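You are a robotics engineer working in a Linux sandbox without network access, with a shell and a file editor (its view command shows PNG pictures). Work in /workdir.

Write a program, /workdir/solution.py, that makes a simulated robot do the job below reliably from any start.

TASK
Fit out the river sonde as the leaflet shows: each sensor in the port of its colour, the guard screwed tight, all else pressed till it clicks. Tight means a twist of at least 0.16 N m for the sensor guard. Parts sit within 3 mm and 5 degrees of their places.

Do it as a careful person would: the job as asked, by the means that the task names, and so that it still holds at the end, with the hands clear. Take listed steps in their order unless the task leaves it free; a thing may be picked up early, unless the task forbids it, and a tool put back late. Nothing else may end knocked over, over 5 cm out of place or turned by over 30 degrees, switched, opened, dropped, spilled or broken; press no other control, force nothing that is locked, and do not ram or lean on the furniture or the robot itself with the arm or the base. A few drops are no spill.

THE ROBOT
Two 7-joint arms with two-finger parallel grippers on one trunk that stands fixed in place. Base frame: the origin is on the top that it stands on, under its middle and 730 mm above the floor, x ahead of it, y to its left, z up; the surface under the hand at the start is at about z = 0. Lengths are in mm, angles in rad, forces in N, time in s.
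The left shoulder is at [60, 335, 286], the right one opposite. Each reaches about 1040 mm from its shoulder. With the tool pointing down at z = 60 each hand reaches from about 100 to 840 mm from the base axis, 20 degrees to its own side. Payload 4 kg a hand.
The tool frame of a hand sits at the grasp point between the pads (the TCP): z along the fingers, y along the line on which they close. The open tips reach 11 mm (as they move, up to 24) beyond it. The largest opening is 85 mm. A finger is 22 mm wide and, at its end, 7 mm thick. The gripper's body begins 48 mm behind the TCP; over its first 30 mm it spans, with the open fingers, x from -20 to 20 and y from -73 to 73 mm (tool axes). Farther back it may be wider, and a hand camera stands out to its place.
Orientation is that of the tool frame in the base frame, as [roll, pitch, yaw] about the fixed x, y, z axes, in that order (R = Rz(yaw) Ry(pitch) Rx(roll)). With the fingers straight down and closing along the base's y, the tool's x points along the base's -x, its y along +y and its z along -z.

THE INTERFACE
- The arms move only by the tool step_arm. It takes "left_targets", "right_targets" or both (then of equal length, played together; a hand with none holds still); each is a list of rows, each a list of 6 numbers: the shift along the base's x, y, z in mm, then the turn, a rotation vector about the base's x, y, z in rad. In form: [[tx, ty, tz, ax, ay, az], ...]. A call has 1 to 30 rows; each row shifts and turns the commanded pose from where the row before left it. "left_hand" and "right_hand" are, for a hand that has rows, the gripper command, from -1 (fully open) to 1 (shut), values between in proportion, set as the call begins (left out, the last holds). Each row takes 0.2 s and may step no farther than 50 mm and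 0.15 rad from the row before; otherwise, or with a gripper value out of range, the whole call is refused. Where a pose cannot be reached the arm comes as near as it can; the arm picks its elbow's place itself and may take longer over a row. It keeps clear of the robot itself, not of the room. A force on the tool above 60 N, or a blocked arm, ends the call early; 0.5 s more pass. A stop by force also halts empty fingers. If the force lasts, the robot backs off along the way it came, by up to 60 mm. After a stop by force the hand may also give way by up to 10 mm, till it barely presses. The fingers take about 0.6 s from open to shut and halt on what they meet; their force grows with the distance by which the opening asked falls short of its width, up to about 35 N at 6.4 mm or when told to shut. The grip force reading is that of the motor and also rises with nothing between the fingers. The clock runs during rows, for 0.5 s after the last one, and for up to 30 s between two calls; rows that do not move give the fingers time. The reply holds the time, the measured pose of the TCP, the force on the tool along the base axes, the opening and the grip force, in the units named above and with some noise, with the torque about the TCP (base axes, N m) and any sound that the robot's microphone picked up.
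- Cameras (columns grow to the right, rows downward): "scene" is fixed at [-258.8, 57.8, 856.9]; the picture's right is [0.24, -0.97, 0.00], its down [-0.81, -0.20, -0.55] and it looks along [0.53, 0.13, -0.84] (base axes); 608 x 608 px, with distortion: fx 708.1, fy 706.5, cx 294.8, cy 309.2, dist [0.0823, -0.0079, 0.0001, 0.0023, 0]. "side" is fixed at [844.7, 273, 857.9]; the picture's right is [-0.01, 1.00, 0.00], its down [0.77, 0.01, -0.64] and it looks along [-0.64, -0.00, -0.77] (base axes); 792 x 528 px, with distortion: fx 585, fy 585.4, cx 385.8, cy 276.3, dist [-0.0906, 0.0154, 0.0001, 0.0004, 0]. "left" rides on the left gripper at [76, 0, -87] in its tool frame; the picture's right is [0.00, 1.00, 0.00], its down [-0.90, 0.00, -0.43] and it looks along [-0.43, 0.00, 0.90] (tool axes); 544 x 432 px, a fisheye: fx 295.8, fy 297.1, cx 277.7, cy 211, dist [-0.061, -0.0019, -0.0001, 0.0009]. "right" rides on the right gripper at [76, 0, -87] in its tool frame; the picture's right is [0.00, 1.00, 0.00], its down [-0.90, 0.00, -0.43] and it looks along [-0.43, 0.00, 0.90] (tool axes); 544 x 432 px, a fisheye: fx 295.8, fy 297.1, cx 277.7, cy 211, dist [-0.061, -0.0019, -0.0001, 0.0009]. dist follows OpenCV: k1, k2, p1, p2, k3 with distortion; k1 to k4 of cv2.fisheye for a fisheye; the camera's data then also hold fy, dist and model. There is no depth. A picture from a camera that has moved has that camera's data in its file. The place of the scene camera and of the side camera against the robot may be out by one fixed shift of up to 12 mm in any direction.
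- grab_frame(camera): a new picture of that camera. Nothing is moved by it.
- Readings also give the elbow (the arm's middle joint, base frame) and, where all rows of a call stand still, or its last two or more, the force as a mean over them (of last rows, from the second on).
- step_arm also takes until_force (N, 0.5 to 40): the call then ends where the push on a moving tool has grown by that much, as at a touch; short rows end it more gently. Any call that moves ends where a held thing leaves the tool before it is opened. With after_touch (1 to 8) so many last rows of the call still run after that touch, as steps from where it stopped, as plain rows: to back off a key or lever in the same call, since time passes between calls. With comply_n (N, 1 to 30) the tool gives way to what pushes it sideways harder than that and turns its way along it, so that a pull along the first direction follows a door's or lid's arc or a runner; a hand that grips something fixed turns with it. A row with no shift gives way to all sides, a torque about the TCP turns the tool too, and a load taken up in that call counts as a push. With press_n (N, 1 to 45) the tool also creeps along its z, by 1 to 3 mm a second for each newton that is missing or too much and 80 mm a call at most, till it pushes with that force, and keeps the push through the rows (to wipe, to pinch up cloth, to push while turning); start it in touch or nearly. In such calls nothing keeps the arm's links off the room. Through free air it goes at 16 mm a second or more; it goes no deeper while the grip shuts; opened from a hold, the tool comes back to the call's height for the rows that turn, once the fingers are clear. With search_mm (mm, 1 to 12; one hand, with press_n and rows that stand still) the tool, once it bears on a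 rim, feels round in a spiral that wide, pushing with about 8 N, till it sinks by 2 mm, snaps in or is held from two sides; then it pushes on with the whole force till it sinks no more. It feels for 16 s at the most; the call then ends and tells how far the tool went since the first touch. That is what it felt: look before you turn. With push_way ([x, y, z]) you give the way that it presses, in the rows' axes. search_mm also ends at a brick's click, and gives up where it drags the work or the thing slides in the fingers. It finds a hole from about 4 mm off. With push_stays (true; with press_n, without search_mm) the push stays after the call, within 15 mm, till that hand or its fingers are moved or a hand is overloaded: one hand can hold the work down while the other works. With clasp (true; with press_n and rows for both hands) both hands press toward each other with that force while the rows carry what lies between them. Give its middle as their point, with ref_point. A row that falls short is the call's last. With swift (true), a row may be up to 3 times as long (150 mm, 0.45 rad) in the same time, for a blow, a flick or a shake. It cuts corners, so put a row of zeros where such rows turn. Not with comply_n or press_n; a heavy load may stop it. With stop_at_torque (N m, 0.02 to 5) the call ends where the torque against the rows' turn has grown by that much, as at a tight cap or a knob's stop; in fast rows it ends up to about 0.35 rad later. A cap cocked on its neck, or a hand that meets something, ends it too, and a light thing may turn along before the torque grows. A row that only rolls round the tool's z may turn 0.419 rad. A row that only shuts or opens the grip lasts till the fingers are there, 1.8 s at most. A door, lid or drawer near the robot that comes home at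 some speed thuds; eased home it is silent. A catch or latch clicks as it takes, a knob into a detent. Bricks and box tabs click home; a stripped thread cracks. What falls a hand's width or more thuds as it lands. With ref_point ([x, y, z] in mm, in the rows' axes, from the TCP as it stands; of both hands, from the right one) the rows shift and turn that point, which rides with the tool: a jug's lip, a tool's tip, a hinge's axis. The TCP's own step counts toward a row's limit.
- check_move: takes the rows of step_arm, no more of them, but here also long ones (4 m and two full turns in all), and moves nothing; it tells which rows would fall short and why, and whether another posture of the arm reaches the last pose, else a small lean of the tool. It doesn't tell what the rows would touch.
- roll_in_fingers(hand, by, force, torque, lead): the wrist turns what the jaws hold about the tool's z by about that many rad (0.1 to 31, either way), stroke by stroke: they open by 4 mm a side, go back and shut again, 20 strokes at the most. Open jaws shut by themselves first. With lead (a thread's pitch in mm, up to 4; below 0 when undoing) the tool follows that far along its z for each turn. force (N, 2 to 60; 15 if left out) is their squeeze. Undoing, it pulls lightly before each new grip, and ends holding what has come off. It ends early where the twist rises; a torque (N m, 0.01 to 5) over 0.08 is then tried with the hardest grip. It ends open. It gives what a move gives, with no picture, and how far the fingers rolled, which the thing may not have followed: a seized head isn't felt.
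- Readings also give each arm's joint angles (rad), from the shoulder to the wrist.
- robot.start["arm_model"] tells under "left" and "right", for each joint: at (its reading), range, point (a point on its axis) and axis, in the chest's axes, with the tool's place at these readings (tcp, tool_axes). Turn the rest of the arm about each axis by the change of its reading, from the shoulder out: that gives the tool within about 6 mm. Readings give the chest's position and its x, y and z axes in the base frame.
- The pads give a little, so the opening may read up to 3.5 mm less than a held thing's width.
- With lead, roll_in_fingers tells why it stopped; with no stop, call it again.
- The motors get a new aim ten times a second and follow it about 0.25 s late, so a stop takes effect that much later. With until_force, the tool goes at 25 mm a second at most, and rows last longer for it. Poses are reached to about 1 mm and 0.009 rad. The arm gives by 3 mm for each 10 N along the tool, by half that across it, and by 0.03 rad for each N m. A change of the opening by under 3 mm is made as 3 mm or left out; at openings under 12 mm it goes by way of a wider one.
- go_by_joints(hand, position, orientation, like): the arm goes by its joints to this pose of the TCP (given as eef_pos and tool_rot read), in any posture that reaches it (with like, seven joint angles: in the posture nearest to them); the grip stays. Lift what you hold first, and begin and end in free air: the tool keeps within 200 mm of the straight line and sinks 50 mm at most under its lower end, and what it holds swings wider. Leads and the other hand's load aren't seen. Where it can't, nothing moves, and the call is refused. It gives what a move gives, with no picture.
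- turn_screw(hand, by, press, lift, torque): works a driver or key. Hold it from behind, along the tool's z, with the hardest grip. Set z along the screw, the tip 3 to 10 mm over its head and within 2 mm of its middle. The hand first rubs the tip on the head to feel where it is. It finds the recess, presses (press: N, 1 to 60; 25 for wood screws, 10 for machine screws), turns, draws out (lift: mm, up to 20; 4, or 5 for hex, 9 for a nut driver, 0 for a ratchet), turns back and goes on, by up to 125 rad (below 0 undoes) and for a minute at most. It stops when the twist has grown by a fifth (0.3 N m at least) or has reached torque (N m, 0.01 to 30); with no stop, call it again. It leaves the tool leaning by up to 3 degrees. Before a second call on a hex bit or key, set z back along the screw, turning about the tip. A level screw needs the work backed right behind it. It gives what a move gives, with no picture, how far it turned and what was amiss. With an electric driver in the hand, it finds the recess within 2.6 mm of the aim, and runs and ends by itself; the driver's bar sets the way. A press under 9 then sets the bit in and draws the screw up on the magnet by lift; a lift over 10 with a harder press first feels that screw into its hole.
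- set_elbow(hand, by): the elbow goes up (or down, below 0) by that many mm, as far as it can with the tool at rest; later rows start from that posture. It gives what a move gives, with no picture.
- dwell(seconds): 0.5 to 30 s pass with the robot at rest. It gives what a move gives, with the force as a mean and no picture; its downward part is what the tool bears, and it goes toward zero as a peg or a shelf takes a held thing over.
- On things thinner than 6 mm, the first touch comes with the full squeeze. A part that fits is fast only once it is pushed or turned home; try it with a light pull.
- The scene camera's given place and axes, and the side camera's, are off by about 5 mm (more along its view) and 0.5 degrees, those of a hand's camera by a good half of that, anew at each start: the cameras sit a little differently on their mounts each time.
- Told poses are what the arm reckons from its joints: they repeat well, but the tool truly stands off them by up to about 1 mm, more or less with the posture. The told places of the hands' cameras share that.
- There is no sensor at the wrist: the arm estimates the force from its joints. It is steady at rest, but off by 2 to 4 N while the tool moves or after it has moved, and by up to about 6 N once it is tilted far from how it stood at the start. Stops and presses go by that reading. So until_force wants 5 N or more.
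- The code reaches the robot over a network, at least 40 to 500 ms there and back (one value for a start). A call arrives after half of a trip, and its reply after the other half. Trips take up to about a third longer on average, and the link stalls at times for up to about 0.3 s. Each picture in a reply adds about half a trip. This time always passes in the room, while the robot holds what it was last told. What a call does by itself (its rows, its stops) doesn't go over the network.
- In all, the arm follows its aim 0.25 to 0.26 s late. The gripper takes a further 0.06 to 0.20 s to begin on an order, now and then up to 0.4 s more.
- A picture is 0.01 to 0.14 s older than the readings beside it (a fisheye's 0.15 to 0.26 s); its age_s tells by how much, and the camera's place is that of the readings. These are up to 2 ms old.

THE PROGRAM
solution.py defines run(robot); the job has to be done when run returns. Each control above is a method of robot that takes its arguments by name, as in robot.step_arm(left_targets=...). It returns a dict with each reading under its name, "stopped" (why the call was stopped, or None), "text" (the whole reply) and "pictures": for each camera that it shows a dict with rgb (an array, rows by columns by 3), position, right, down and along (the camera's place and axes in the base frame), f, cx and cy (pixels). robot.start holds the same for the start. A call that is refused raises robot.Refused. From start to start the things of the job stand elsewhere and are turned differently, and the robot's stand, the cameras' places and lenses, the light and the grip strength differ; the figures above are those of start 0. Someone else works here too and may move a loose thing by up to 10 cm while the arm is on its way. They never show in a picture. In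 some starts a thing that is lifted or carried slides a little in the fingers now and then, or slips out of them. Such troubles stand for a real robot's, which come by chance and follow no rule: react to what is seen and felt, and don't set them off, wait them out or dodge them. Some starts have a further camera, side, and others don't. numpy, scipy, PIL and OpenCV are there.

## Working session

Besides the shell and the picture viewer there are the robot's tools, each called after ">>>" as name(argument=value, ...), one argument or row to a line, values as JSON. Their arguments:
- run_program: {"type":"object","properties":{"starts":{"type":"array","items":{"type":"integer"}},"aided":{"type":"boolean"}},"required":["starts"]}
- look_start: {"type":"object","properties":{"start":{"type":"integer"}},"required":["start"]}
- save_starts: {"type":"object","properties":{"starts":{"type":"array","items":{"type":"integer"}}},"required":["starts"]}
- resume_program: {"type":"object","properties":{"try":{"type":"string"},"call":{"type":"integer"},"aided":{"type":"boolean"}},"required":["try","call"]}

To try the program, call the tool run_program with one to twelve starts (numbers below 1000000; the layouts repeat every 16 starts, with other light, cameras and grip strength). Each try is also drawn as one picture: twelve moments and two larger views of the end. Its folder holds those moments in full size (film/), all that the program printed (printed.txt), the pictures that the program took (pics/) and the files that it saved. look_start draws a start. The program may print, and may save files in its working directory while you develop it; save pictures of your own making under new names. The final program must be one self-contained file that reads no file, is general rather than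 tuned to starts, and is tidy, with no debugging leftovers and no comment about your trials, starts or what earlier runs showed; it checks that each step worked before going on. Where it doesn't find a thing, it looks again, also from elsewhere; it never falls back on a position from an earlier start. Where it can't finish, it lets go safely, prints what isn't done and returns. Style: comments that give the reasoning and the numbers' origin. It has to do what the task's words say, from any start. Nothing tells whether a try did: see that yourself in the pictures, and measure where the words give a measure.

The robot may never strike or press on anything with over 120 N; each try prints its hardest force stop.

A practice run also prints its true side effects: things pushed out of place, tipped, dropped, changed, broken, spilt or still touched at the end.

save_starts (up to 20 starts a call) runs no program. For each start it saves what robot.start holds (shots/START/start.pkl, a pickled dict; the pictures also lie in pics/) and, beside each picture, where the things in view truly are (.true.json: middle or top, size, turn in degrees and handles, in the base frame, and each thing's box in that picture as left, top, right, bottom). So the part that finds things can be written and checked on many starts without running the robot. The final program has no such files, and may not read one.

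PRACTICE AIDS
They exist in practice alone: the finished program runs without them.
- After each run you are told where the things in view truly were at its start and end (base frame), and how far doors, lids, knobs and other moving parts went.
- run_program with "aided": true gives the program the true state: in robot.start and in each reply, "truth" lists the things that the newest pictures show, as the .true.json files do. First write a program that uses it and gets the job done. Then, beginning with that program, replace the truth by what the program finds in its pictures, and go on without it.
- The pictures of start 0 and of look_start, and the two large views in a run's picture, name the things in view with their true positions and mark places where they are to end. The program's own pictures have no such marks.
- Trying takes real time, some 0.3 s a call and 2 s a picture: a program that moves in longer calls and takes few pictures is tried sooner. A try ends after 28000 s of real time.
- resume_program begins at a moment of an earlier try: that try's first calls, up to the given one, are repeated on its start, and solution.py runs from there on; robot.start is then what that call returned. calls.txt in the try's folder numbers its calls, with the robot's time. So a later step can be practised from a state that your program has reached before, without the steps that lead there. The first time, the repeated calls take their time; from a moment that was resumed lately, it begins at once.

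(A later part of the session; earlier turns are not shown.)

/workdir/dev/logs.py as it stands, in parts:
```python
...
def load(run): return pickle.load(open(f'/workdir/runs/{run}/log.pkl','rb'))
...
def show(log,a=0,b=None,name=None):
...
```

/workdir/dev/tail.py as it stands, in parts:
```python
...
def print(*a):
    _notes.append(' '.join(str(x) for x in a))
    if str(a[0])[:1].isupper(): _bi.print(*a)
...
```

View /workdir/dev/o.png

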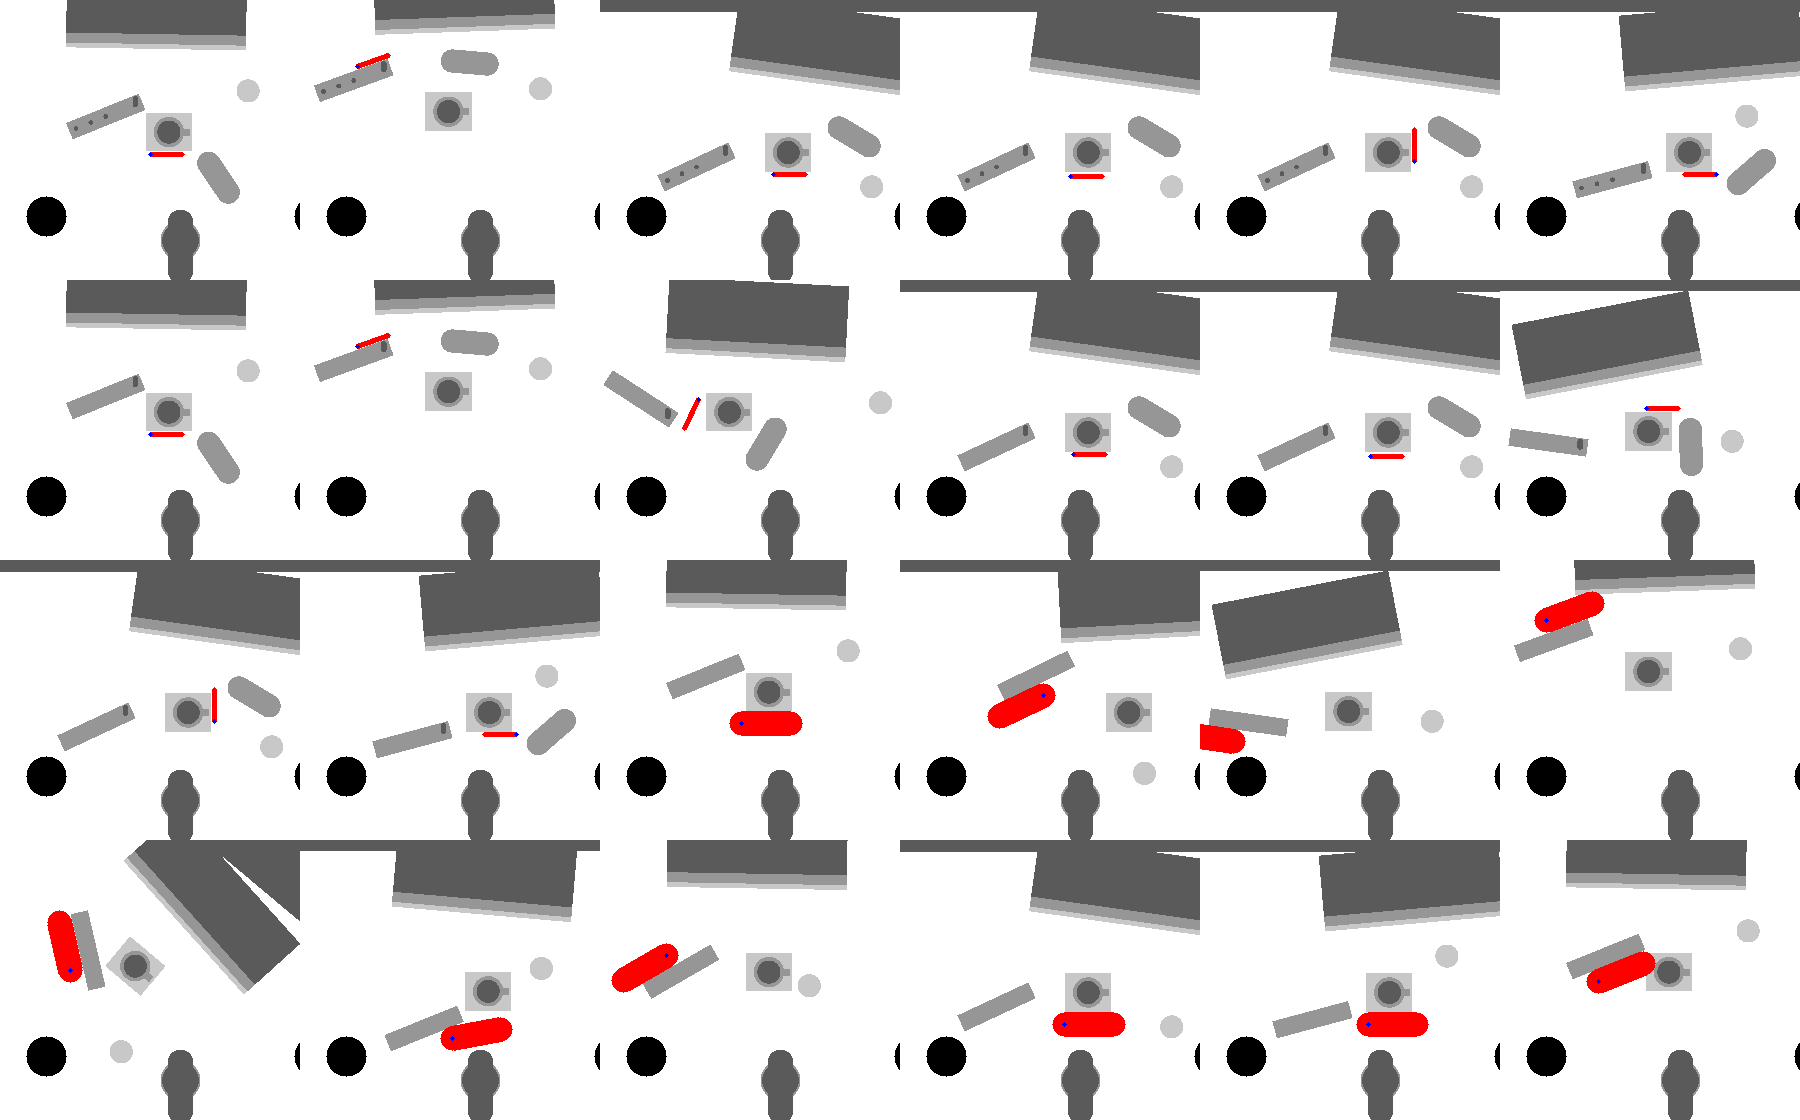

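>>> run_program(
  starts=[48,50,30,35],
  aided=true,
)

```text
start 48: the program ran to its end; ended at 825 s after 343 calls; force stops 0; side effects: none; picture: runs/022_start48/film.png
truly, at the start (base frame, mm): pH sensor middle [385.0, 262.0, 47.0], turned -141.0 degrees; conductivity sensor middle [447.0, 312.0, 47.0], turned -141.0 degrees; optical sensor middle [354.0, 236.0, 47.0], turned -141.0 degrees; turbidity sensor middle [416.0, 287.0, 47.0], turned -141.0 degrees; sensor wiper middle [328.0, 205.0, 58.0], turned -141.0 degrees; sensor guard middle [242.0, -20.0, 29.0], turned 90.0 degrees; steel sinker middle [37.0, 138.0, 13.0], turned -8.0 degrees; sonde leaflet middle [530.0, -27.0, 133.0], turned -127.0 degrees; sensor holder middle [385.0, 262.0, 19.0], turned -141.0 degrees
truly, at the end (base frame, mm): pH sensor middle [283.0, 129.0, 113.0], turned 105.0 degrees; conductivity sensor middle [267.0, 113.0, 113.0], turned -136.0 degrees; optical sensor middle [283.0, 98.0, 113.0], turned -180.0 degrees; turbidity sensor middle [298.0, 113.0, 113.0], turned -136.0 degrees; sensor wiper middle [288.0, 108.0, 124.0], turned -133.0 degrees; sensor guard middle [283.0, 113.0, 129.0], turned 46.0 degrees; steel sinker middle [283.0, 113.0, 195.0], turned -46.0 degrees; sensor holder middle [385.0, 262.0, 19.0], turned -141.0 degrees; sonde leaflet middle [530.0, -27.0, 133.0], turned -127.0 degrees
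Trouble: the part slipped out of the right hand
The sonde is fitted out.

start 50: the program ran to its end; ended at 1004 s after 452 calls; force stops 0; side effects: none; picture: runs/022_start50/film.png
truly, at the start (base frame, mm): pH sensor middle [234.0, 239.0, 47.0], turned -69.0 degrees; conductivity sensor middle [205.0, 314.0, 47.0], turned -69.0 degrees; optical sensor middle [248.0, 202.0, 47.0], turned -69.0 degrees; turbidity sensor middle [219.0, 276.0, 47.0], turned -69.0 degrees; sensor wiper middle [270.0, 168.0, 58.0], turned -69.0 degrees; sensor guard middle [85.0, -130.0, 29.0], turned 178.0 degrees; steel sinker middle [283.0, -187.0, 13.0], turned 151.0 degrees; sonde leaflet middle [485.0, -50.0, 133.0], turned -87.0 degrees; seal packet middle [540.0, 490.0, 20.0], turned -86.0 degrees; sensor holder middle [234.0, 239.0, 19.0], turned -69.0 degrees
truly, at the end (base frame, mm): pH sensor middle [209.0, 41.0, 113.0], turned -38.0 degrees; conductivity sensor middle [209.0, 19.0, 113.0], turned -13.0 degrees; optical sensor middle [231.0, 19.0, 113.0], turned -106.0 degrees; turbidity sensor middle [231.0, 41.0, 113.0], turned -76.0 degrees; sensor wiper middle [227.0, 30.0, 124.0], turned -90.0 degrees; sensor guard middle [220.0, 30.0, 129.0], turned -136.0 degrees; steel sinker middle [283.0, -187.0, 13.0], turned 151.0 degrees; seal packet middle [540.0, 490.0, 20.0], turned -86.0 degrees; sensor holder middle [234.0, 239.0, 19.0], turned -69.0 degrees
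Trouble: the part slipped out of the right hand
Trouble: the green sensor is not where it was
Trouble: neither arm can take the sinker
Trouble: neither arm can take the sinker
Trouble: neither arm can take the sinker
Trouble: neither arm can take the sinker
Trouble: neither arm can take the sinker
Trouble: neither arm can take the sinker
Trouble: neither arm can take the sinker
Trouble: neither arm can take the sinker
Trouble: neither arm can take the sinker
Trouble: neither arm can take the sinker
Trouble: neither arm can take the sinker
Trouble: neither arm can take the sinker
Not done: the sinker could not be fitted

start 30: the program ran to its end; ended at 646 s after 282 calls; force stops 0; side effects: none; picture: runs/022_start30/film.png
truly, at the start (base frame, mm): pH sensor middle [152.0, 170.0, 47.0], turned -75.0 degrees; conductivity sensor middle [132.0, 247.0, 47.0], turned -75.0 degrees; optical sensor middle [162.0, 131.0, 47.0], turned -75.0 degrees; turbidity sensor middle [142.0, 208.0, 47.0], turned -75.0 degrees; sensor wiper middle [180.0, 95.0, 58.0], turned -75.0 degrees; sensor guard middle [171.0, -177.0, 29.0], turned 131.0 degrees; steel sinker middle [310.0, -166.0, 13.0], turned 154.0 degrees; sonde leaflet middle [485.0, -78.0, 133.0], turned -85.0 degrees; seal packet middle [540.0, 440.0, 20.0], turned -86.0 degrees; sensor holder middle [152.0, 170.0, 19.0], turned -75.0 degrees
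truly, at the end (base frame, mm): pH sensor middle [209.0, -9.0, 113.0], turned -29.0 degrees; conductivity sensor middle [209.0, -31.0, 113.0], turned -168.0 degrees; optical sensor middle [231.0, -31.0, 113.0], turned -120.0 degrees; turbidity sensor middle [231.0, -9.0, 113.0], turned -104.0 degrees; sensor wiper middle [227.0, -20.0, 124.0], turned -91.0 degrees; sensor guard middle [220.0, -20.0, 129.0], turned -112.0 degrees; steel sinker middle [220.0, -20.0, 195.0], turned 158.0 degrees; sonde leaflet middle [485.0, -78.0, 133.0], turned -85.0 degrees; sensor holder middle [152.0, 170.0, 19.0], turned -75.0 degrees
Trouble: the guard is not where it was
The sonde is fitted out.

start 35: the program ran to its end; ended at 1347 s after 599 calls; force stops 0; side effects: none; picture: runs/022_start35/film.png
truly, at the start (base frame, mm): pH sensor middle [312.0, 111.0, 47.0], turned -64.0 degrees; conductivity sensor middle [277.0, 183.0, 47.0], turned -64.0 degrees; optical sensor middle [330.0, 75.0, 47.0], turned -64.0 degrees; turbidity sensor middle [295.0, 147.0, 47.0], turned -64.0 degrees; sensor wiper middle [354.0, 43.0, 58.0], turned -64.0 degrees; sensor guard middle [294.0, -291.0, 29.0], turned -119.0 degrees; steel sinker middle [68.0, -160.0, 13.0], turned 168.0 degrees; sonde leaflet middle [498.0, -172.0, 133.0], turned -87.0 degrees; sensor holder middle [312.0, 111.0, 19.0], turned -64.0 degrees; seal packet middle [540.0, 340.0, 20.0], turned -86.0 degrees
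truly, at the end (base frame, mm): pH sensor middle [209.0, -109.0, 113.0], turned -15.0 degrees; conductivity sensor middle [209.0, -131.0, 113.0], turned -150.0 degrees; optical sensor middle [231.0, -131.0, 113.0], turned -117.0 degrees; turbidity sensor middle [231.0, -109.0, 113.0], turned -90.0 degrees; sensor wiper middle [227.0, -120.0, 124.0], turned -90.0 degrees; sensor guard middle [220.0, -120.0, 129.0], turned 90.0 degrees; steel sinker middle [220.0, -120.0, 195.0], turned -117.0 degrees; sonde leaflet middle [498.0, -172.0, 133.0], turned -87.0 degrees; sensor holder middle [312.0, 111.0, 19.0], turned -64.0 degrees
Trouble: the part slipped out of the right hand
Trouble: the part slipped out of the right hand
Trouble: the part slipped out of the right hand
Trouble: the yellow sensor is not where it was
Trouble: neither arm can take the yellow sensor
Trouble: the yellow sensor is not where it was
Trouble: neither arm can take the yellow sensor
Trouble: the part slipped out of the right hand
Trouble: the guard is not where it was
The sonde is fitted out.
```

```bash
cd /workdir; cp solution.py dev/versions/022.py; for s in 48 50 35; do echo == $s; grep -v '^[0-9]* \(stock\|sight\|close\|hold\|touch\|push\|roll\|tight\)' runs/022_start$s/notes.txt | cut -c1-200 | head -70; done
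```

```text
== 48
82 press yellow 0.5 True
202 press wiper 0.4 True
252 guard 0.52 [282.8 113.3  68.4]
273 Trouble: the part slipped out of the right hand
290 far sinker 0.95 [ 45. 128.  16.]
305 near sinker [0.93 0.93 0.52 0.52] [ 47.  128.2  13.1] [-0.01 -0.02  1.  ]
341 press sinker 0.1 True
343 The sonde is fitted out.
== 50
138 Trouble: the part slipped out of the right hand
152 far green 0.99 [297. 108.   9.]
165 near green [0.93] [294.9 107.9   6.6] [ 0.81 -0.58  0.  ]
180 spots [[352.0, 306.0], [352.0, 354.0], [400.0, 306.0], [352.0, 258.0], [448.0, 306.0], [400.0, 354.0], [448.0, 354.0], [400.0, 258.0], [304.0, 354.0], [448.0, 258.0]] [0.4  0.36 0.31 0.47 0.31 0.3
193 Trouble: the green sensor is not where it was
211 far green 0.92 [358. 354.   5.]
223 near green [0.97] [357.5 354.4   6.3] [-0. -1. -0.]
338 guard 0.66 [220.3  29.8  67.7]
339 Trouble: neither arm can take the sinker
351 Trouble: neither arm can take the sinker
361 Trouble: neither arm can take the sinker
372 Trouble: neither arm can take the sinker
382 Trouble: neither arm can take the sinker
392 Trouble: neither arm can take the sinker
402 Trouble: neither arm can take the sinker
412 Trouble: neither arm can take the sinker
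422 Trouble: neither arm can take the sinker
432 Trouble: neither arm can take the sinker
442 Trouble: neither arm can take the sinker
452 Trouble: neither arm can take the sinker
452 Not done: the sinker could not be fitted
== 35
57 Trouble: the part slipped out of the right hand
74 far yellow 1.0 [276. -62.  11.]
87 near yellow [0.96] [276.4 -62.3   7.1] [-0.  1. -0.]
103 Trouble: the part slipped out of the right hand
117 far yellow 0.99 [279. -60.  10.]
130 near yellow [1.] [279.3 -61.1   6.9] [-0.06  1.    0.  ]
150 Trouble: the part slipped out of the right hand
164 far yellow 0.7 [ 234. -131.   93.]
176 near yellow [0.25] [ 232.2 -130.5   85.4] [-0.33 -0.35 -0.88]
176 far yellow 0.5 [59. 64. 24.]
189 near yellow [0.54] [59.2 87.7 35.2] [ 0.02 -0.98 -0.21]
194 Trouble: the yellow sensor is not where it was
209 far yellow 0.82 [48. 73.  8.]
221 near yellow [0.99] [51.3 67.9  1.9] [ 0.05 -1.    0.04]
221 Trouble: neither arm can take the yellow sensor
236 far yellow 0.97 [50. 73.  8.]
247 near yellow [0.65] [54.9 89.7 22.9] [-0.19 -0.81 -0.55]
252 Trouble: the yellow sensor is not where it was
268 far yellow 0.83 [49. 71.  9.]
282 near yellow [0.99] [49.2 71.3  7. ] [ 0.05 -1.    0.  ]
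282 Trouble: neither arm can take the yellow sensor
297 far yellow 0.97 [49. 71.  8.]
309 near yellow [0.99] [49.9 72.7  9. ] [ 0.05 -1.   -0.02]
323 spots [[161.0, 108.0], [209.0, 60.0], [161.0, 156.0], [161.0, 204.0], [161.0, 60.0], [209.0, 12.0], [257.0, 12.0], [161.0, -420.0], [161.0, 12.0], [209.0, 108.0]] [0.58 0.56 0.61 0.58 0.3  0.41 0.
325 Trouble: the part slipped out of the right hand
343 far yellow 1.0 [ 78. 230.  11.]
355 near yellow [0.99] [ 80.4 230.    8.3] [ 0.37 -0.93  0.  ]
505 Trouble: the guard is not where it was
561 guard 0.48 [ 220.4 -120.4   68.5]
597 press sinker -0.4 True
599 The sonde is fitted out.
```

```bash
cd /workdir; grep -n 'stock\|spots\|sight\|close' runs/022_start50/notes.txt | cut -c1-250 | head -70; grep stock runs/022_start{48,30,35}/notes.txt | cut -c1-120
```

```text
1:45 stock guard 0.44 [  25. -120.   29.]
2:45 stock sinker 0.59 [ 284. -186.   -0.]
3:49 sight yellow 0.89 0.95 [247.9 202.1   7. ]
4:52 close yellow right 0.97 True 0.3 12.0
8:75 sight red 0.83 0.92 [218.9 276.5   7. ]
9:78 close red right 0.97 True 0.0 12.0
13:105 sight blue 0.84 0.87 [233.1 239.1   7. ]
14:108 close blue right 0.85 True 0.0 12.0
18:127 sight green 0.66 0.87 [204.5 313.8   7. ]
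19:130 close green right 0.82 True 0.17 12.0
21:152 stock guard 0.54 [  27. -120.   29.]
22:152 stock sinker 0.52 [ 284. -186.   -0.]
25:169 sight green 1.0 0.96 [262.5 131.    6. ]
26:172 close green right 0.9 False 0.13 12.0
27:180 spots [[352.0, 306.0], [352.0, 354.0], [400.0, 306.0], [352.0, 258.0], [448.0, 306.0], [400.0, 354.0], [448.0, 354.0], [400.0, 258.0], [304.0, 354.0], [448.0, 258.0]] [0.4  0.36 0.31 0.47 0.31 0.31 0.31 0.45 0.41 0.45] [2.2 2.6 2.7 2.8 2.8 2.8
28:193 sight green 1.0 0.22 [347.5 394.2   6. ]
30:211 stock guard 0.55 [  27. -181.   29.]
31:211 stock sinker 0.37 [546. 512.   0.]
34:227 sight green 1.0 1.0 [357.5 394.3   6. ]
35:230 close green left 1.0 True 0.28 12.0
39:256 sight wiper 0.66 0.85 [260.9 165.4   7. ]
40:263 sight wiper 0.62 0.9 [260.7 165.3   7.1]
41:266 close wiper right 0.95 True 0.0 14.0
45:296 sight guard 0.83 0.82 [  24.5 -127.7   29. ]
46:300 sight guard 0.76 0.97 [  24.5 -127.5   29. ]
47:303 close guard left 0.68 True 0.3 58.0
55:350 stock sinker 0.41 [552. 508.   0.]
57:361 stock sinker 0.42 [554. 506.   0.]
59:372 stock sinker 0.48 [560. 510.   0.]
61:382 stock sinker 0.47 [560. 510.   0.]
63:392 stock sinker 0.48 [560. 510.   0.]
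65:402 stock sinker 0.46 [560. 508.   0.]
67:412 stock sinker 0.46 [560. 510.   0.]
69:422 stock sinker 0.48 [560. 508.   0.]
71:432 stock sinker 0.47 [560. 510.   0.]
73:442 stock sinker 0.46 [560. 508.   0.]
75:452 stock sinker 0.46 [560. 510.   0.]
runs/022_start48/notes.txt:46 stock guard 0.68 [244. -87.  29.]
runs/022_start48/notes.txt:46 stock sinker 0.91 [ 36. 138.  -0.]
runs/022_start30/notes.txt:45 stock guard 0.48 [ 206. -259.   29.]
runs/022_start30/notes.txt:45 stock sinker 0.69 [ 310. -166.   -0.]
runs/022_start30/notes.txt:196 stock guard 0.52 [ 115. -302.   29.]
runs/022_start30/notes.txt:196 stock sinker 0.92 [ 310. -168.   -0.]
runs/022_start35/notes.txt:45 stock guard 0.47 [ 285. -384.   29.]
runs/022_start35/notes.txt:45 stock sinker 0.95 [  68. -160.   -0.]
runs/022_start35/notes.txt:74 stock guard 0.41 [ 343. -324.   29.]
runs/022_start35/notes.txt:74 stock sinker 0.96 [  68. -162.   -0.]
runs/022_start35/notes.txt:117 stock guard 0.62 [ 268. -337.   29.]
runs/022_start35/notes.txt:117 stock sinker 0.97 [  68. -160.   -0.]
runs/022_start35/notes.txt:164 stock guard 0.76 [ 262. -349.   29.]
runs/022_start35/notes.txt:164 stock sinker 0.97 [  68. -160.   -0.]
runs/022_start35/notes.txt:209 stock guard 0.47 [ 237. -311.   29.]
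runs/022_start35/notes.txt:209 stock sinker 0.81 [  68. -160.   -0.]
runs/022_start35/notes.txt:236 stock guard 0.66 [ 295. -378.   29.]
runs/022_start35/notes.txt:236 stock sinker 0.82 [  70. -158.   -0.]
runs/022_start35/notes.txt:268 stock guard 0.54 [ 242. -321.   29.]
runs/022_start35/notes.txt:268 stock sinker 0.78 [  68. -160.   -0.]
runs/022_start35/notes.txt:297 stock guard 0.66 [ 295. -378.   29.]
runs/022_start35/notes.txt:297 stock sinker 0.82 [  70. -160.   -0.]
runs/022_start35/notes.txt:343 stock guard 0.5 [ 347. -289.   29.]
runs/022_start35/notes.txt:343 stock sinker 0.79 [  66. -162.   -0.]
runs/022_start35/notes.txt:515 stock guard 0.71 [ 264. -349.   29.]
runs/022_start35/notes.txt:515 stock sinker 0.65 [  68. -160.   -0.]
```

```bash
cd /workdir/dev; python3 - <<'E'
from logs import *
L=load('022_start35')
for a,b in((53,59),(97,105),(140,152),(316,327),(364,385)):
    show(L,a,b,'optical');print()
E
sed -n 1,200p ../runs/022_start35/notes.txt | awk '$1>=50 && $1<=392' | grep -v stock | cut -c1-150
```

```text
53 r (8, [0.1, 0.4, -37.3]) {'until_force': 8.0} -> (124.4, [328.9, 76.8, 87.3], 'F', [-1.2, 0.0, 0.5], 'w', 32.0)   [([330.0, 75.0, 47.0], -64.0, 0)]
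54 r (3, [0.0, 0.0, 0.0]) {'right_hand': 1.0} -> (126.2, [328.9, 76.7, 87.3], 'F', [-1.4, 0.2, 0.9], 'w', 12.0)   [([329.0, 75.0, 47.0], -64.0, 0)]
55 r (8, [0.0, 0.0, 120.0])  -> (128.5, [328.7, 76.7, 207.6], 'F', [-0.7, 1.0, 1.1], 'w', 12.0)   [([329.0, 75.0, 167.0], -64.0, 0)]
57 r (30, [-95.2, -206.6, 52.1])  -> (132.8, [290.9, -49.9, 240.8], 'F', [-1.5, 0.2, 0.7], 'w', 0.0) thud stopped in row 17 (right hand): the held thing left the tool; the comm [([281.0, -61.0, 6.0], -180.0, 90)]
58 r (3, [0.0, 0.0, 0.0]) {'right_hand': 0.44} -> (134.5, [290.9, -49.9, 240.9], 'F', [-1.3, 0.3, 0.7], 'w', 24.0)   [([276.0, -61.0, 6.0], -180.0, 90)]

97 r (2, [-1.1, 0.1, 0.0])  -> (221.8, [276.6, -26.1, 65.3], 'F', [-0.6, 1.6, 1.1], 'w', 23.6)   [([276.0, -61.0, 6.0], -180.0, 90)]
98 r (2, [-0.2, -0.3, 0.0])  -> (223.0, [276.3, -26.2, 65.1], 'F', [-0.7, 1.7, 1.2], 'w', 23.6)   [([276.0, -61.0, 6.0], -180.0, 90)]
99 r (8, [-0.0, -0.4, -37.3]) {'until_force': 8.0} -> (225.3, [276.2, -27.7, 27.8], 'F', [-1.1, 0.9, 1.2], 'w', 23.6)   [([276.0, -61.0, 6.0], -180.0, 90)]
100 r (2, [0.1, 1.1, -0.0])  -> (226.5, [276.2, -26.1, 27.9], 'F', [-1.5, 0.9, 0.6], 'w', 23.6)   [([276.0, -61.0, 6.0], -180.0, 90)]
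101 r (2, [0.0, -0.3, -0.1])  -> (227.6, [276.2, -26.2, 28.0], 'F', [-1.4, 0.9, 0.7], 'w', 23.6)   [([276.0, -61.0, 6.0], -180.0, 90)]
102 r (3, [0.0, 0.0, 0.0]) {'right_hand': 1.0} -> (229.4, [276.1, -26.5, 27.8], 'F', [-2.2, 1.2, -0.2], 'w', 12.0)   [([276.0, -61.0, 6.0], 180.0, 90)]
103 r (8, [0.0, 0.0, 120.0])  -> (230.8, [276.3, -25.8, 83.9], 'F', [-4.0, 0.6, 0.7], 'w', 0.0)  stopped in row 4 (right hand): the held thing left the tool; the comma [([279.0, -60.0, 6.0], -177.0, 90)]
104 r (3, [0.0, 0.0, 0.0]) {'right_hand': 0.44} -> (232.6, [276.4, -25.9, 84.0], 'F', [-3.6, 1.0, 0.4], 'w', 24.0)   [([279.0, -60.0, 6.0], -177.0, 90)]

140 r (2, [1.3, 0.3, 0.0])  -> (318.8, [276.6, -24.9, 66.0], 'F', [-1.1, 2.3, 0.3], 'w', 24.0)   [([279.0, -60.0, 6.0], -177.0, 90)]
141 r (2, [0.3, -0.3, 0.2])  -> (320.0, [277.0, -25.2, 65.8], 'F', [-2.0, 1.4, 0.3], 'w', 24.0)   [([279.0, -60.0, 6.0], -177.0, 90)]
142 r (2, [0.0, -0.1, 0.2])  -> (321.1, [277.4, -25.4, 65.5], 'F', [-2.9, 1.3, 0.3], 'w', 24.0)   [([279.0, -60.0, 6.0], -177.0, 90)]
143 r (8, [-0.3, 0.1, -37.7]) {'until_force': 8.0} -> (323.5, [278.0, -25.6, 27.8], 'F', [-0.8, 0.7, 1.4], 'w', 24.0)   [([279.0, -60.0, 6.0], -177.0, 90)]
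144 r (2, [-0.9, 0.3, -0.0])  -> (324.6, [276.4, -25.2, 29.2], 'F', [-0.8, 1.1, 0.4], 'w', 24.0)   [([279.0, -60.0, 6.0], -177.0, 90)]
145 r (2, [0.4, -0.1, -0.8])  -> (325.8, [277.1, -25.3, 27.5], 'F', [-0.9, 0.9, 0.6], 'w', 24.0)   [([279.0, -60.0, 6.0], -177.0, 90)]
146 r (2, [-0.0, -0.0, 0.1])  -> (326.9, [277.0, -25.2, 27.6], 'F', [-1.0, 0.9, 0.6], 'w', 24.0)   [([279.0, -60.0, 6.0], -177.0, 90)]
147 r (3, [0.0, 0.0, 0.0]) {'right_hand': 1.0} -> (328.6, [277.0, -25.2, 27.6], 'F', [-1.1, 0.9, 0.7], 'w', 11.6)   [([279.0, -60.0, 6.0], -177.0, 90)]
148 r (8, [0.0, 0.0, 120.0])  -> (331.1, [277.0, -25.1, 148.3], 'F', [-1.6, -0.4, 1.6], 'w', 11.6)   [([279.0, -60.0, 127.0], -177.0, 90)]
150 r (30, [-25.6, -97.9, 42.3])  -> (334.3, [274.8, -72.6, 190.5], 'F', [-1.0, 0.9, 1.5], 'w', 0.0) thud stopped in row 12 (right hand): the held thing left the tool; the comm [([287.0, 64.0, 32.0], 164.0, 118)]
151 r (3, [0.0, 0.0, 0.0]) {'right_hand': 0.44} -> (336.0, [274.8, -72.7, 190.5], 'F', [-1.3, 1.3, 1.2], 'w', 24.0)   [([74.0, 72.0, 6.0], 3.0, 90)]

316 look right
317 r (2, [0.5, 0.8, 0.0])  -> (679.8, [48.6, 85.0, 64.2], 'F', [0.1, 1.7, 1.4], 'w', 24.4)   [([49.0, 70.0, 6.0], -177.0, 90)]
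318 r (2, [-0.0, -0.2, 0.0])  -> (680.9, [48.6, 85.0, 64.4], 'F', [0.4, 2.6, 1.5], 'w', 24.4)   [([49.0, 70.0, 6.0], -177.0, 90)]
319 r (8, [-0.0, -0.4, -38.5]) {'until_force': 8.0} -> (683.3, [48.1, 84.7, 25.2], 'F', [-0.8, -0.7, 2.5], 'w', 24.4)   [([49.0, 70.0, 6.0], -177.0, 90)]
320 r (2, [0.5, -0.1, 0.7])  -> (684.5, [49.1, 85.3, 27.0], 'F', [-0.6, -0.5, 1.7], 'w', 24.4)   [([49.0, 70.0, 6.0], -177.0, 90)]
321 r (2, [-0.3, -0.4, -0.7])  -> (685.6, [48.4, 84.4, 25.8], 'F', [-0.8, -0.4, 2.0], 'w', 24.4)   [([49.0, 70.0, 6.0], -177.0, 90)]
322 r (3, [0.0, 0.0, 0.0]) {'right_hand': 1.0} -> (687.2, [48.9, 84.3, 25.9], 'F', [-0.4, -1.0, 2.3], 'w', 12.0)   [([48.0, 71.0, 6.0], -177.0, 90)]
323 r (8, [0.0, 0.0, 120.0])  -> (689.5, [48.9, 84.2, 146.0], 'F', [-0.1, 0.0, 0.4], 'w', 12.0)   [([49.0, 72.0, 119.0], 165.0, 104)]
325 r (11, [104.0, 35.4, 0.5])  -> (694.2, [140.9, 117.2, 146.0], 'F', [-0.3, 0.7, 1.9], 'w', 0.0)  stopped in row 10 (right hand): the held thing left the tool; the comm [([81.0, 229.0, 6.0], -159.0, 90)]
326 r (3, [0.0, 0.0, 0.0]) {'right_hand': 0.44} -> (695.8, [141.0, 117.2, 145.9], 'F', [-0.1, 0.7, 1.7], 'w', 24.0)   [([81.0, 229.0, 6.0], -159.0, 90)]

364 r (1, [0.0, 0.0, 0.0])  -> (784.0, [93.7, 197.0, 66.7], 'F', [1.3, 0.0, 3.4], 'w', 23.6)   [([81.0, 229.0, 6.0], -159.0, 90)]
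365 look right
366 r (2, [1.2, -0.8, 0.0])  -> (785.8, [95.6, 196.2, 66.5], 'F', [0.3, 0.6, 3.1], 'w', 23.6)   [([81.0, 229.0, 6.0], -159.0, 90)]
367 r (2, [-0.4, 0.0, 0.1])  -> (786.9, [95.4, 196.2, 66.5], 'F', [0.3, 0.8, 3.1], 'w', 23.6)   [([81.0, 229.0, 6.0], -159.0, 90)]
368 r (2, [-0.2, 0.0, 0.1])  -> (788.1, [94.7, 195.2, 66.5], 'F', [-0.1, 0.0, 2.9], 'w', 23.6)   [([81.0, 229.0, 6.0], -159.0, 90)]
369 r (8, [0.2, 1.0, -38.7]) {'until_force': 8.0} -> (790.4, [94.5, 196.3, 27.9], 'F', [0.6, 0.5, 2.0], 'w', 23.6)   [([81.0, 229.0, 6.0], -159.0, 90)]
370 r (2, [0.4, -0.1, -0.1])  -> (791.6, [94.5, 196.4, 28.0], 'F', [0.3, 0.1, 2.3], 'w', 23.6)   [([81.0, 229.0, 6.0], -159.0, 90)]
371 r (3, [0.0, 0.0, 0.0]) {'right_hand': 1.0} -> (793.2, [94.5, 196.4, 28.0], 'F', [0.3, 0.2, 2.4], 'w', 11.6)   [([81.0, 229.0, 6.0], -159.0, 90)]
372 r (8, [0.0, 0.0, 120.0])  -> (795.5, [95.0, 196.3, 148.8], 'F', [-0.4, 0.0, 2.2], 'w', 11.6)   [([81.0, 229.0, 127.0], -159.0, 90)]
374 r (30, [-22.5, -190.2, 112.8])  -> (802.7, [72.5, 6.1, 261.4], 'F', [-0.5, 1.5, 1.0], 'w', 11.6)   [([55.0, 12.0, 224.0], -126.0, 54)]
375 r (20, [147.0, -118.2, -4.8])  -> (807.5, [219.2, -112.2, 256.2], 'F', [-2.2, 2.1, -1.0], 'w', 11.6)   [([230.0, -131.0, 222.0], -117.0, 0)]
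376 r (1, [0.0, 0.0, 0.0])  -> (808.5, [219.2, -112.1, 256.3], 'F', [-2.3, 2.1, -1.1], 'w', 11.6)   [([230.0, -131.0, 222.0], -117.0, 0)]
377 look right
378 r (2, [1.4, -0.2, -1.6])  -> (810.8, [220.9, -112.2, 254.6], 'F', [-1.4, 1.7, 0.9], 'w', 11.6)   [([232.0, -131.0, 220.0], -117.0, 0)]
379 r (2, [-0.2, -0.1, 0.1])  -> (812.0, [220.7, -112.1, 254.6], 'F', [-1.7, 2.4, 0.2], 'w', 11.6)   [([232.0, -131.0, 220.0], -117.0, 1)]
380 r (18, [0.0, 0.0, -89.9]) {'until_force': 8.0} -> (816.3, [220.4, -112.7, 164.8], 'F', [-2.9, 2.3, -0.6], 'w', 11.6)   [([231.0, -131.0, 130.0], -117.0, 1)]
381 r (30, [0.0, 0.0, -29.1]) {'until_force': 5.5} -> (820.9, [220.2, -112.3, 149.1], 'F', [-1.6, 2.8, 2.1], 'w', 11.6)  stopped in row 19 (right hand): the force on the tool changed by as mu [([231.0, -131.0, 114.0], -117.0, 0)]
382 r (10, [0.0, 0.0, -9.4]) {'until_force': 20} -> (823.6, [220.2, -112.4, 147.4], 'F', [-2.2, 4.8, 19.8], 'w', 11.6) snap  [([231.0, -131.0, 113.0], -117.0, 0)]
383 r (3, [0.0, 0.0, 0.0]) {'right_hand': 0.44} -> (825.6, [220.2, -112.4, 147.4], 'F', [-0.9, 3.5, 0.9], 'w', 24.0)   [([231.0, -131.0, 113.0], -117.0, 0)]
384 r (2, [-30.9, 53.1, 33.5])  -> (826.7, [189.2, -58.9, 173.7], 'F', [-2.1, 2.6, -0.9], 'w', 24.0)   [([231.0, -131.0, 113.0], -117.0, 0)]

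52 close yellow right 0.97 True 0.3 12.0
57 Trouble: the part slipped out of the right hand
74 far yellow 1.0 [276. -62.  11.]
87 near yellow [0.96] [276.4 -62.3   7.1] [-0.  1. -0.]
93 sight yellow 1.0 0.98 [ 276.3 -101.9    6. ]
96 close yellow right 0.98 True 0.28 12.0
103 Trouble: the part slipped out of the right hand
117 far yellow 0.99 [279. -60.  10.]
130 near yellow [1.] [279.3 -61.1   6.9] [-0.06  1.    0.  ]
136 sight yellow 1.0 0.98 [ 280.6 -100.6    6. ]
139 close yellow right 0.98 True 0.28 12.0
150 Trouble: the part slipped out of the right hand
164 far yellow 0.7 [ 234. -131.   93.]
176 near yellow [0.25] [ 232.2 -130.5   85.4] [-0.33 -0.35 -0.88]
176 far yellow 0.5 [59. 64. 24.]
189 near yellow [0.54] [59.2 87.7 35.2] [ 0.02 -0.98 -0.21]
194 sight yellow 1.0 0.18 [ 54.5 126.5  43.7]
194 Trouble: the yellow sensor is not where it was
209 far yellow 0.82 [48. 73.  8.]
221 near yellow [0.99] [51.3 67.9  1.9] [ 0.05 -1.    0.04]
221 Trouble: neither arm can take the yellow sensor
236 far yellow 0.97 [50. 73.  8.]
247 near yellow [0.65] [54.9 89.7 22.9] [-0.19 -0.81 -0.55]
252 sight yellow 1.0 0.36 [ 44.6 121.6  45.1]
252 Trouble: the yellow sensor is not where it was
268 far yellow 0.83 [49. 71.  9.]
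282 near yellow [0.99] [49.2 71.3  7. ] [ 0.05 -1.    0.  ]
282 Trouble: neither arm can take the yellow sensor
297 far yellow 0.97 [49. 71.  8.]
309 near yellow [0.99] [49.9 72.7  9. ] [ 0.05 -1.   -0.02]
313 sight yellow 1.0 1.0 [ 47.8 110.3   6. ]
316 close yellow right 0.98 False 0.0 12.0
323 spots [[161.0, 108.0], [209.0, 60.0], [161.0, 156.0], [161.0, 204.0], [161.0, 60.0], [209.0, 12.0], [257.0, 12.0], [161.0, -420.0], [161.0, 12.0],
325 Trouble: the part slipped out of the right hand
343 far yellow 1.0 [ 78. 230.  11.]
355 near yellow [0.99] [ 80.4 230.    8.3] [ 0.37 -0.93  0.  ]
362 sight yellow 1.0 1.0 [ 67.4 266.2   6. ]
365 close yellow right 1.0 True 0.28 12.0
377 hold yellow 0.72 [-0.1  0.   0.4] [ 0.   0.1 -0. ]
381 touch yellow 1.4 [0. 0.] False
382 push yellow 0.1 True
388 sight red 0.83 0.95 [295.9 146.6   7. ]
391 close red right 0.92 True 0.0 12.0
```

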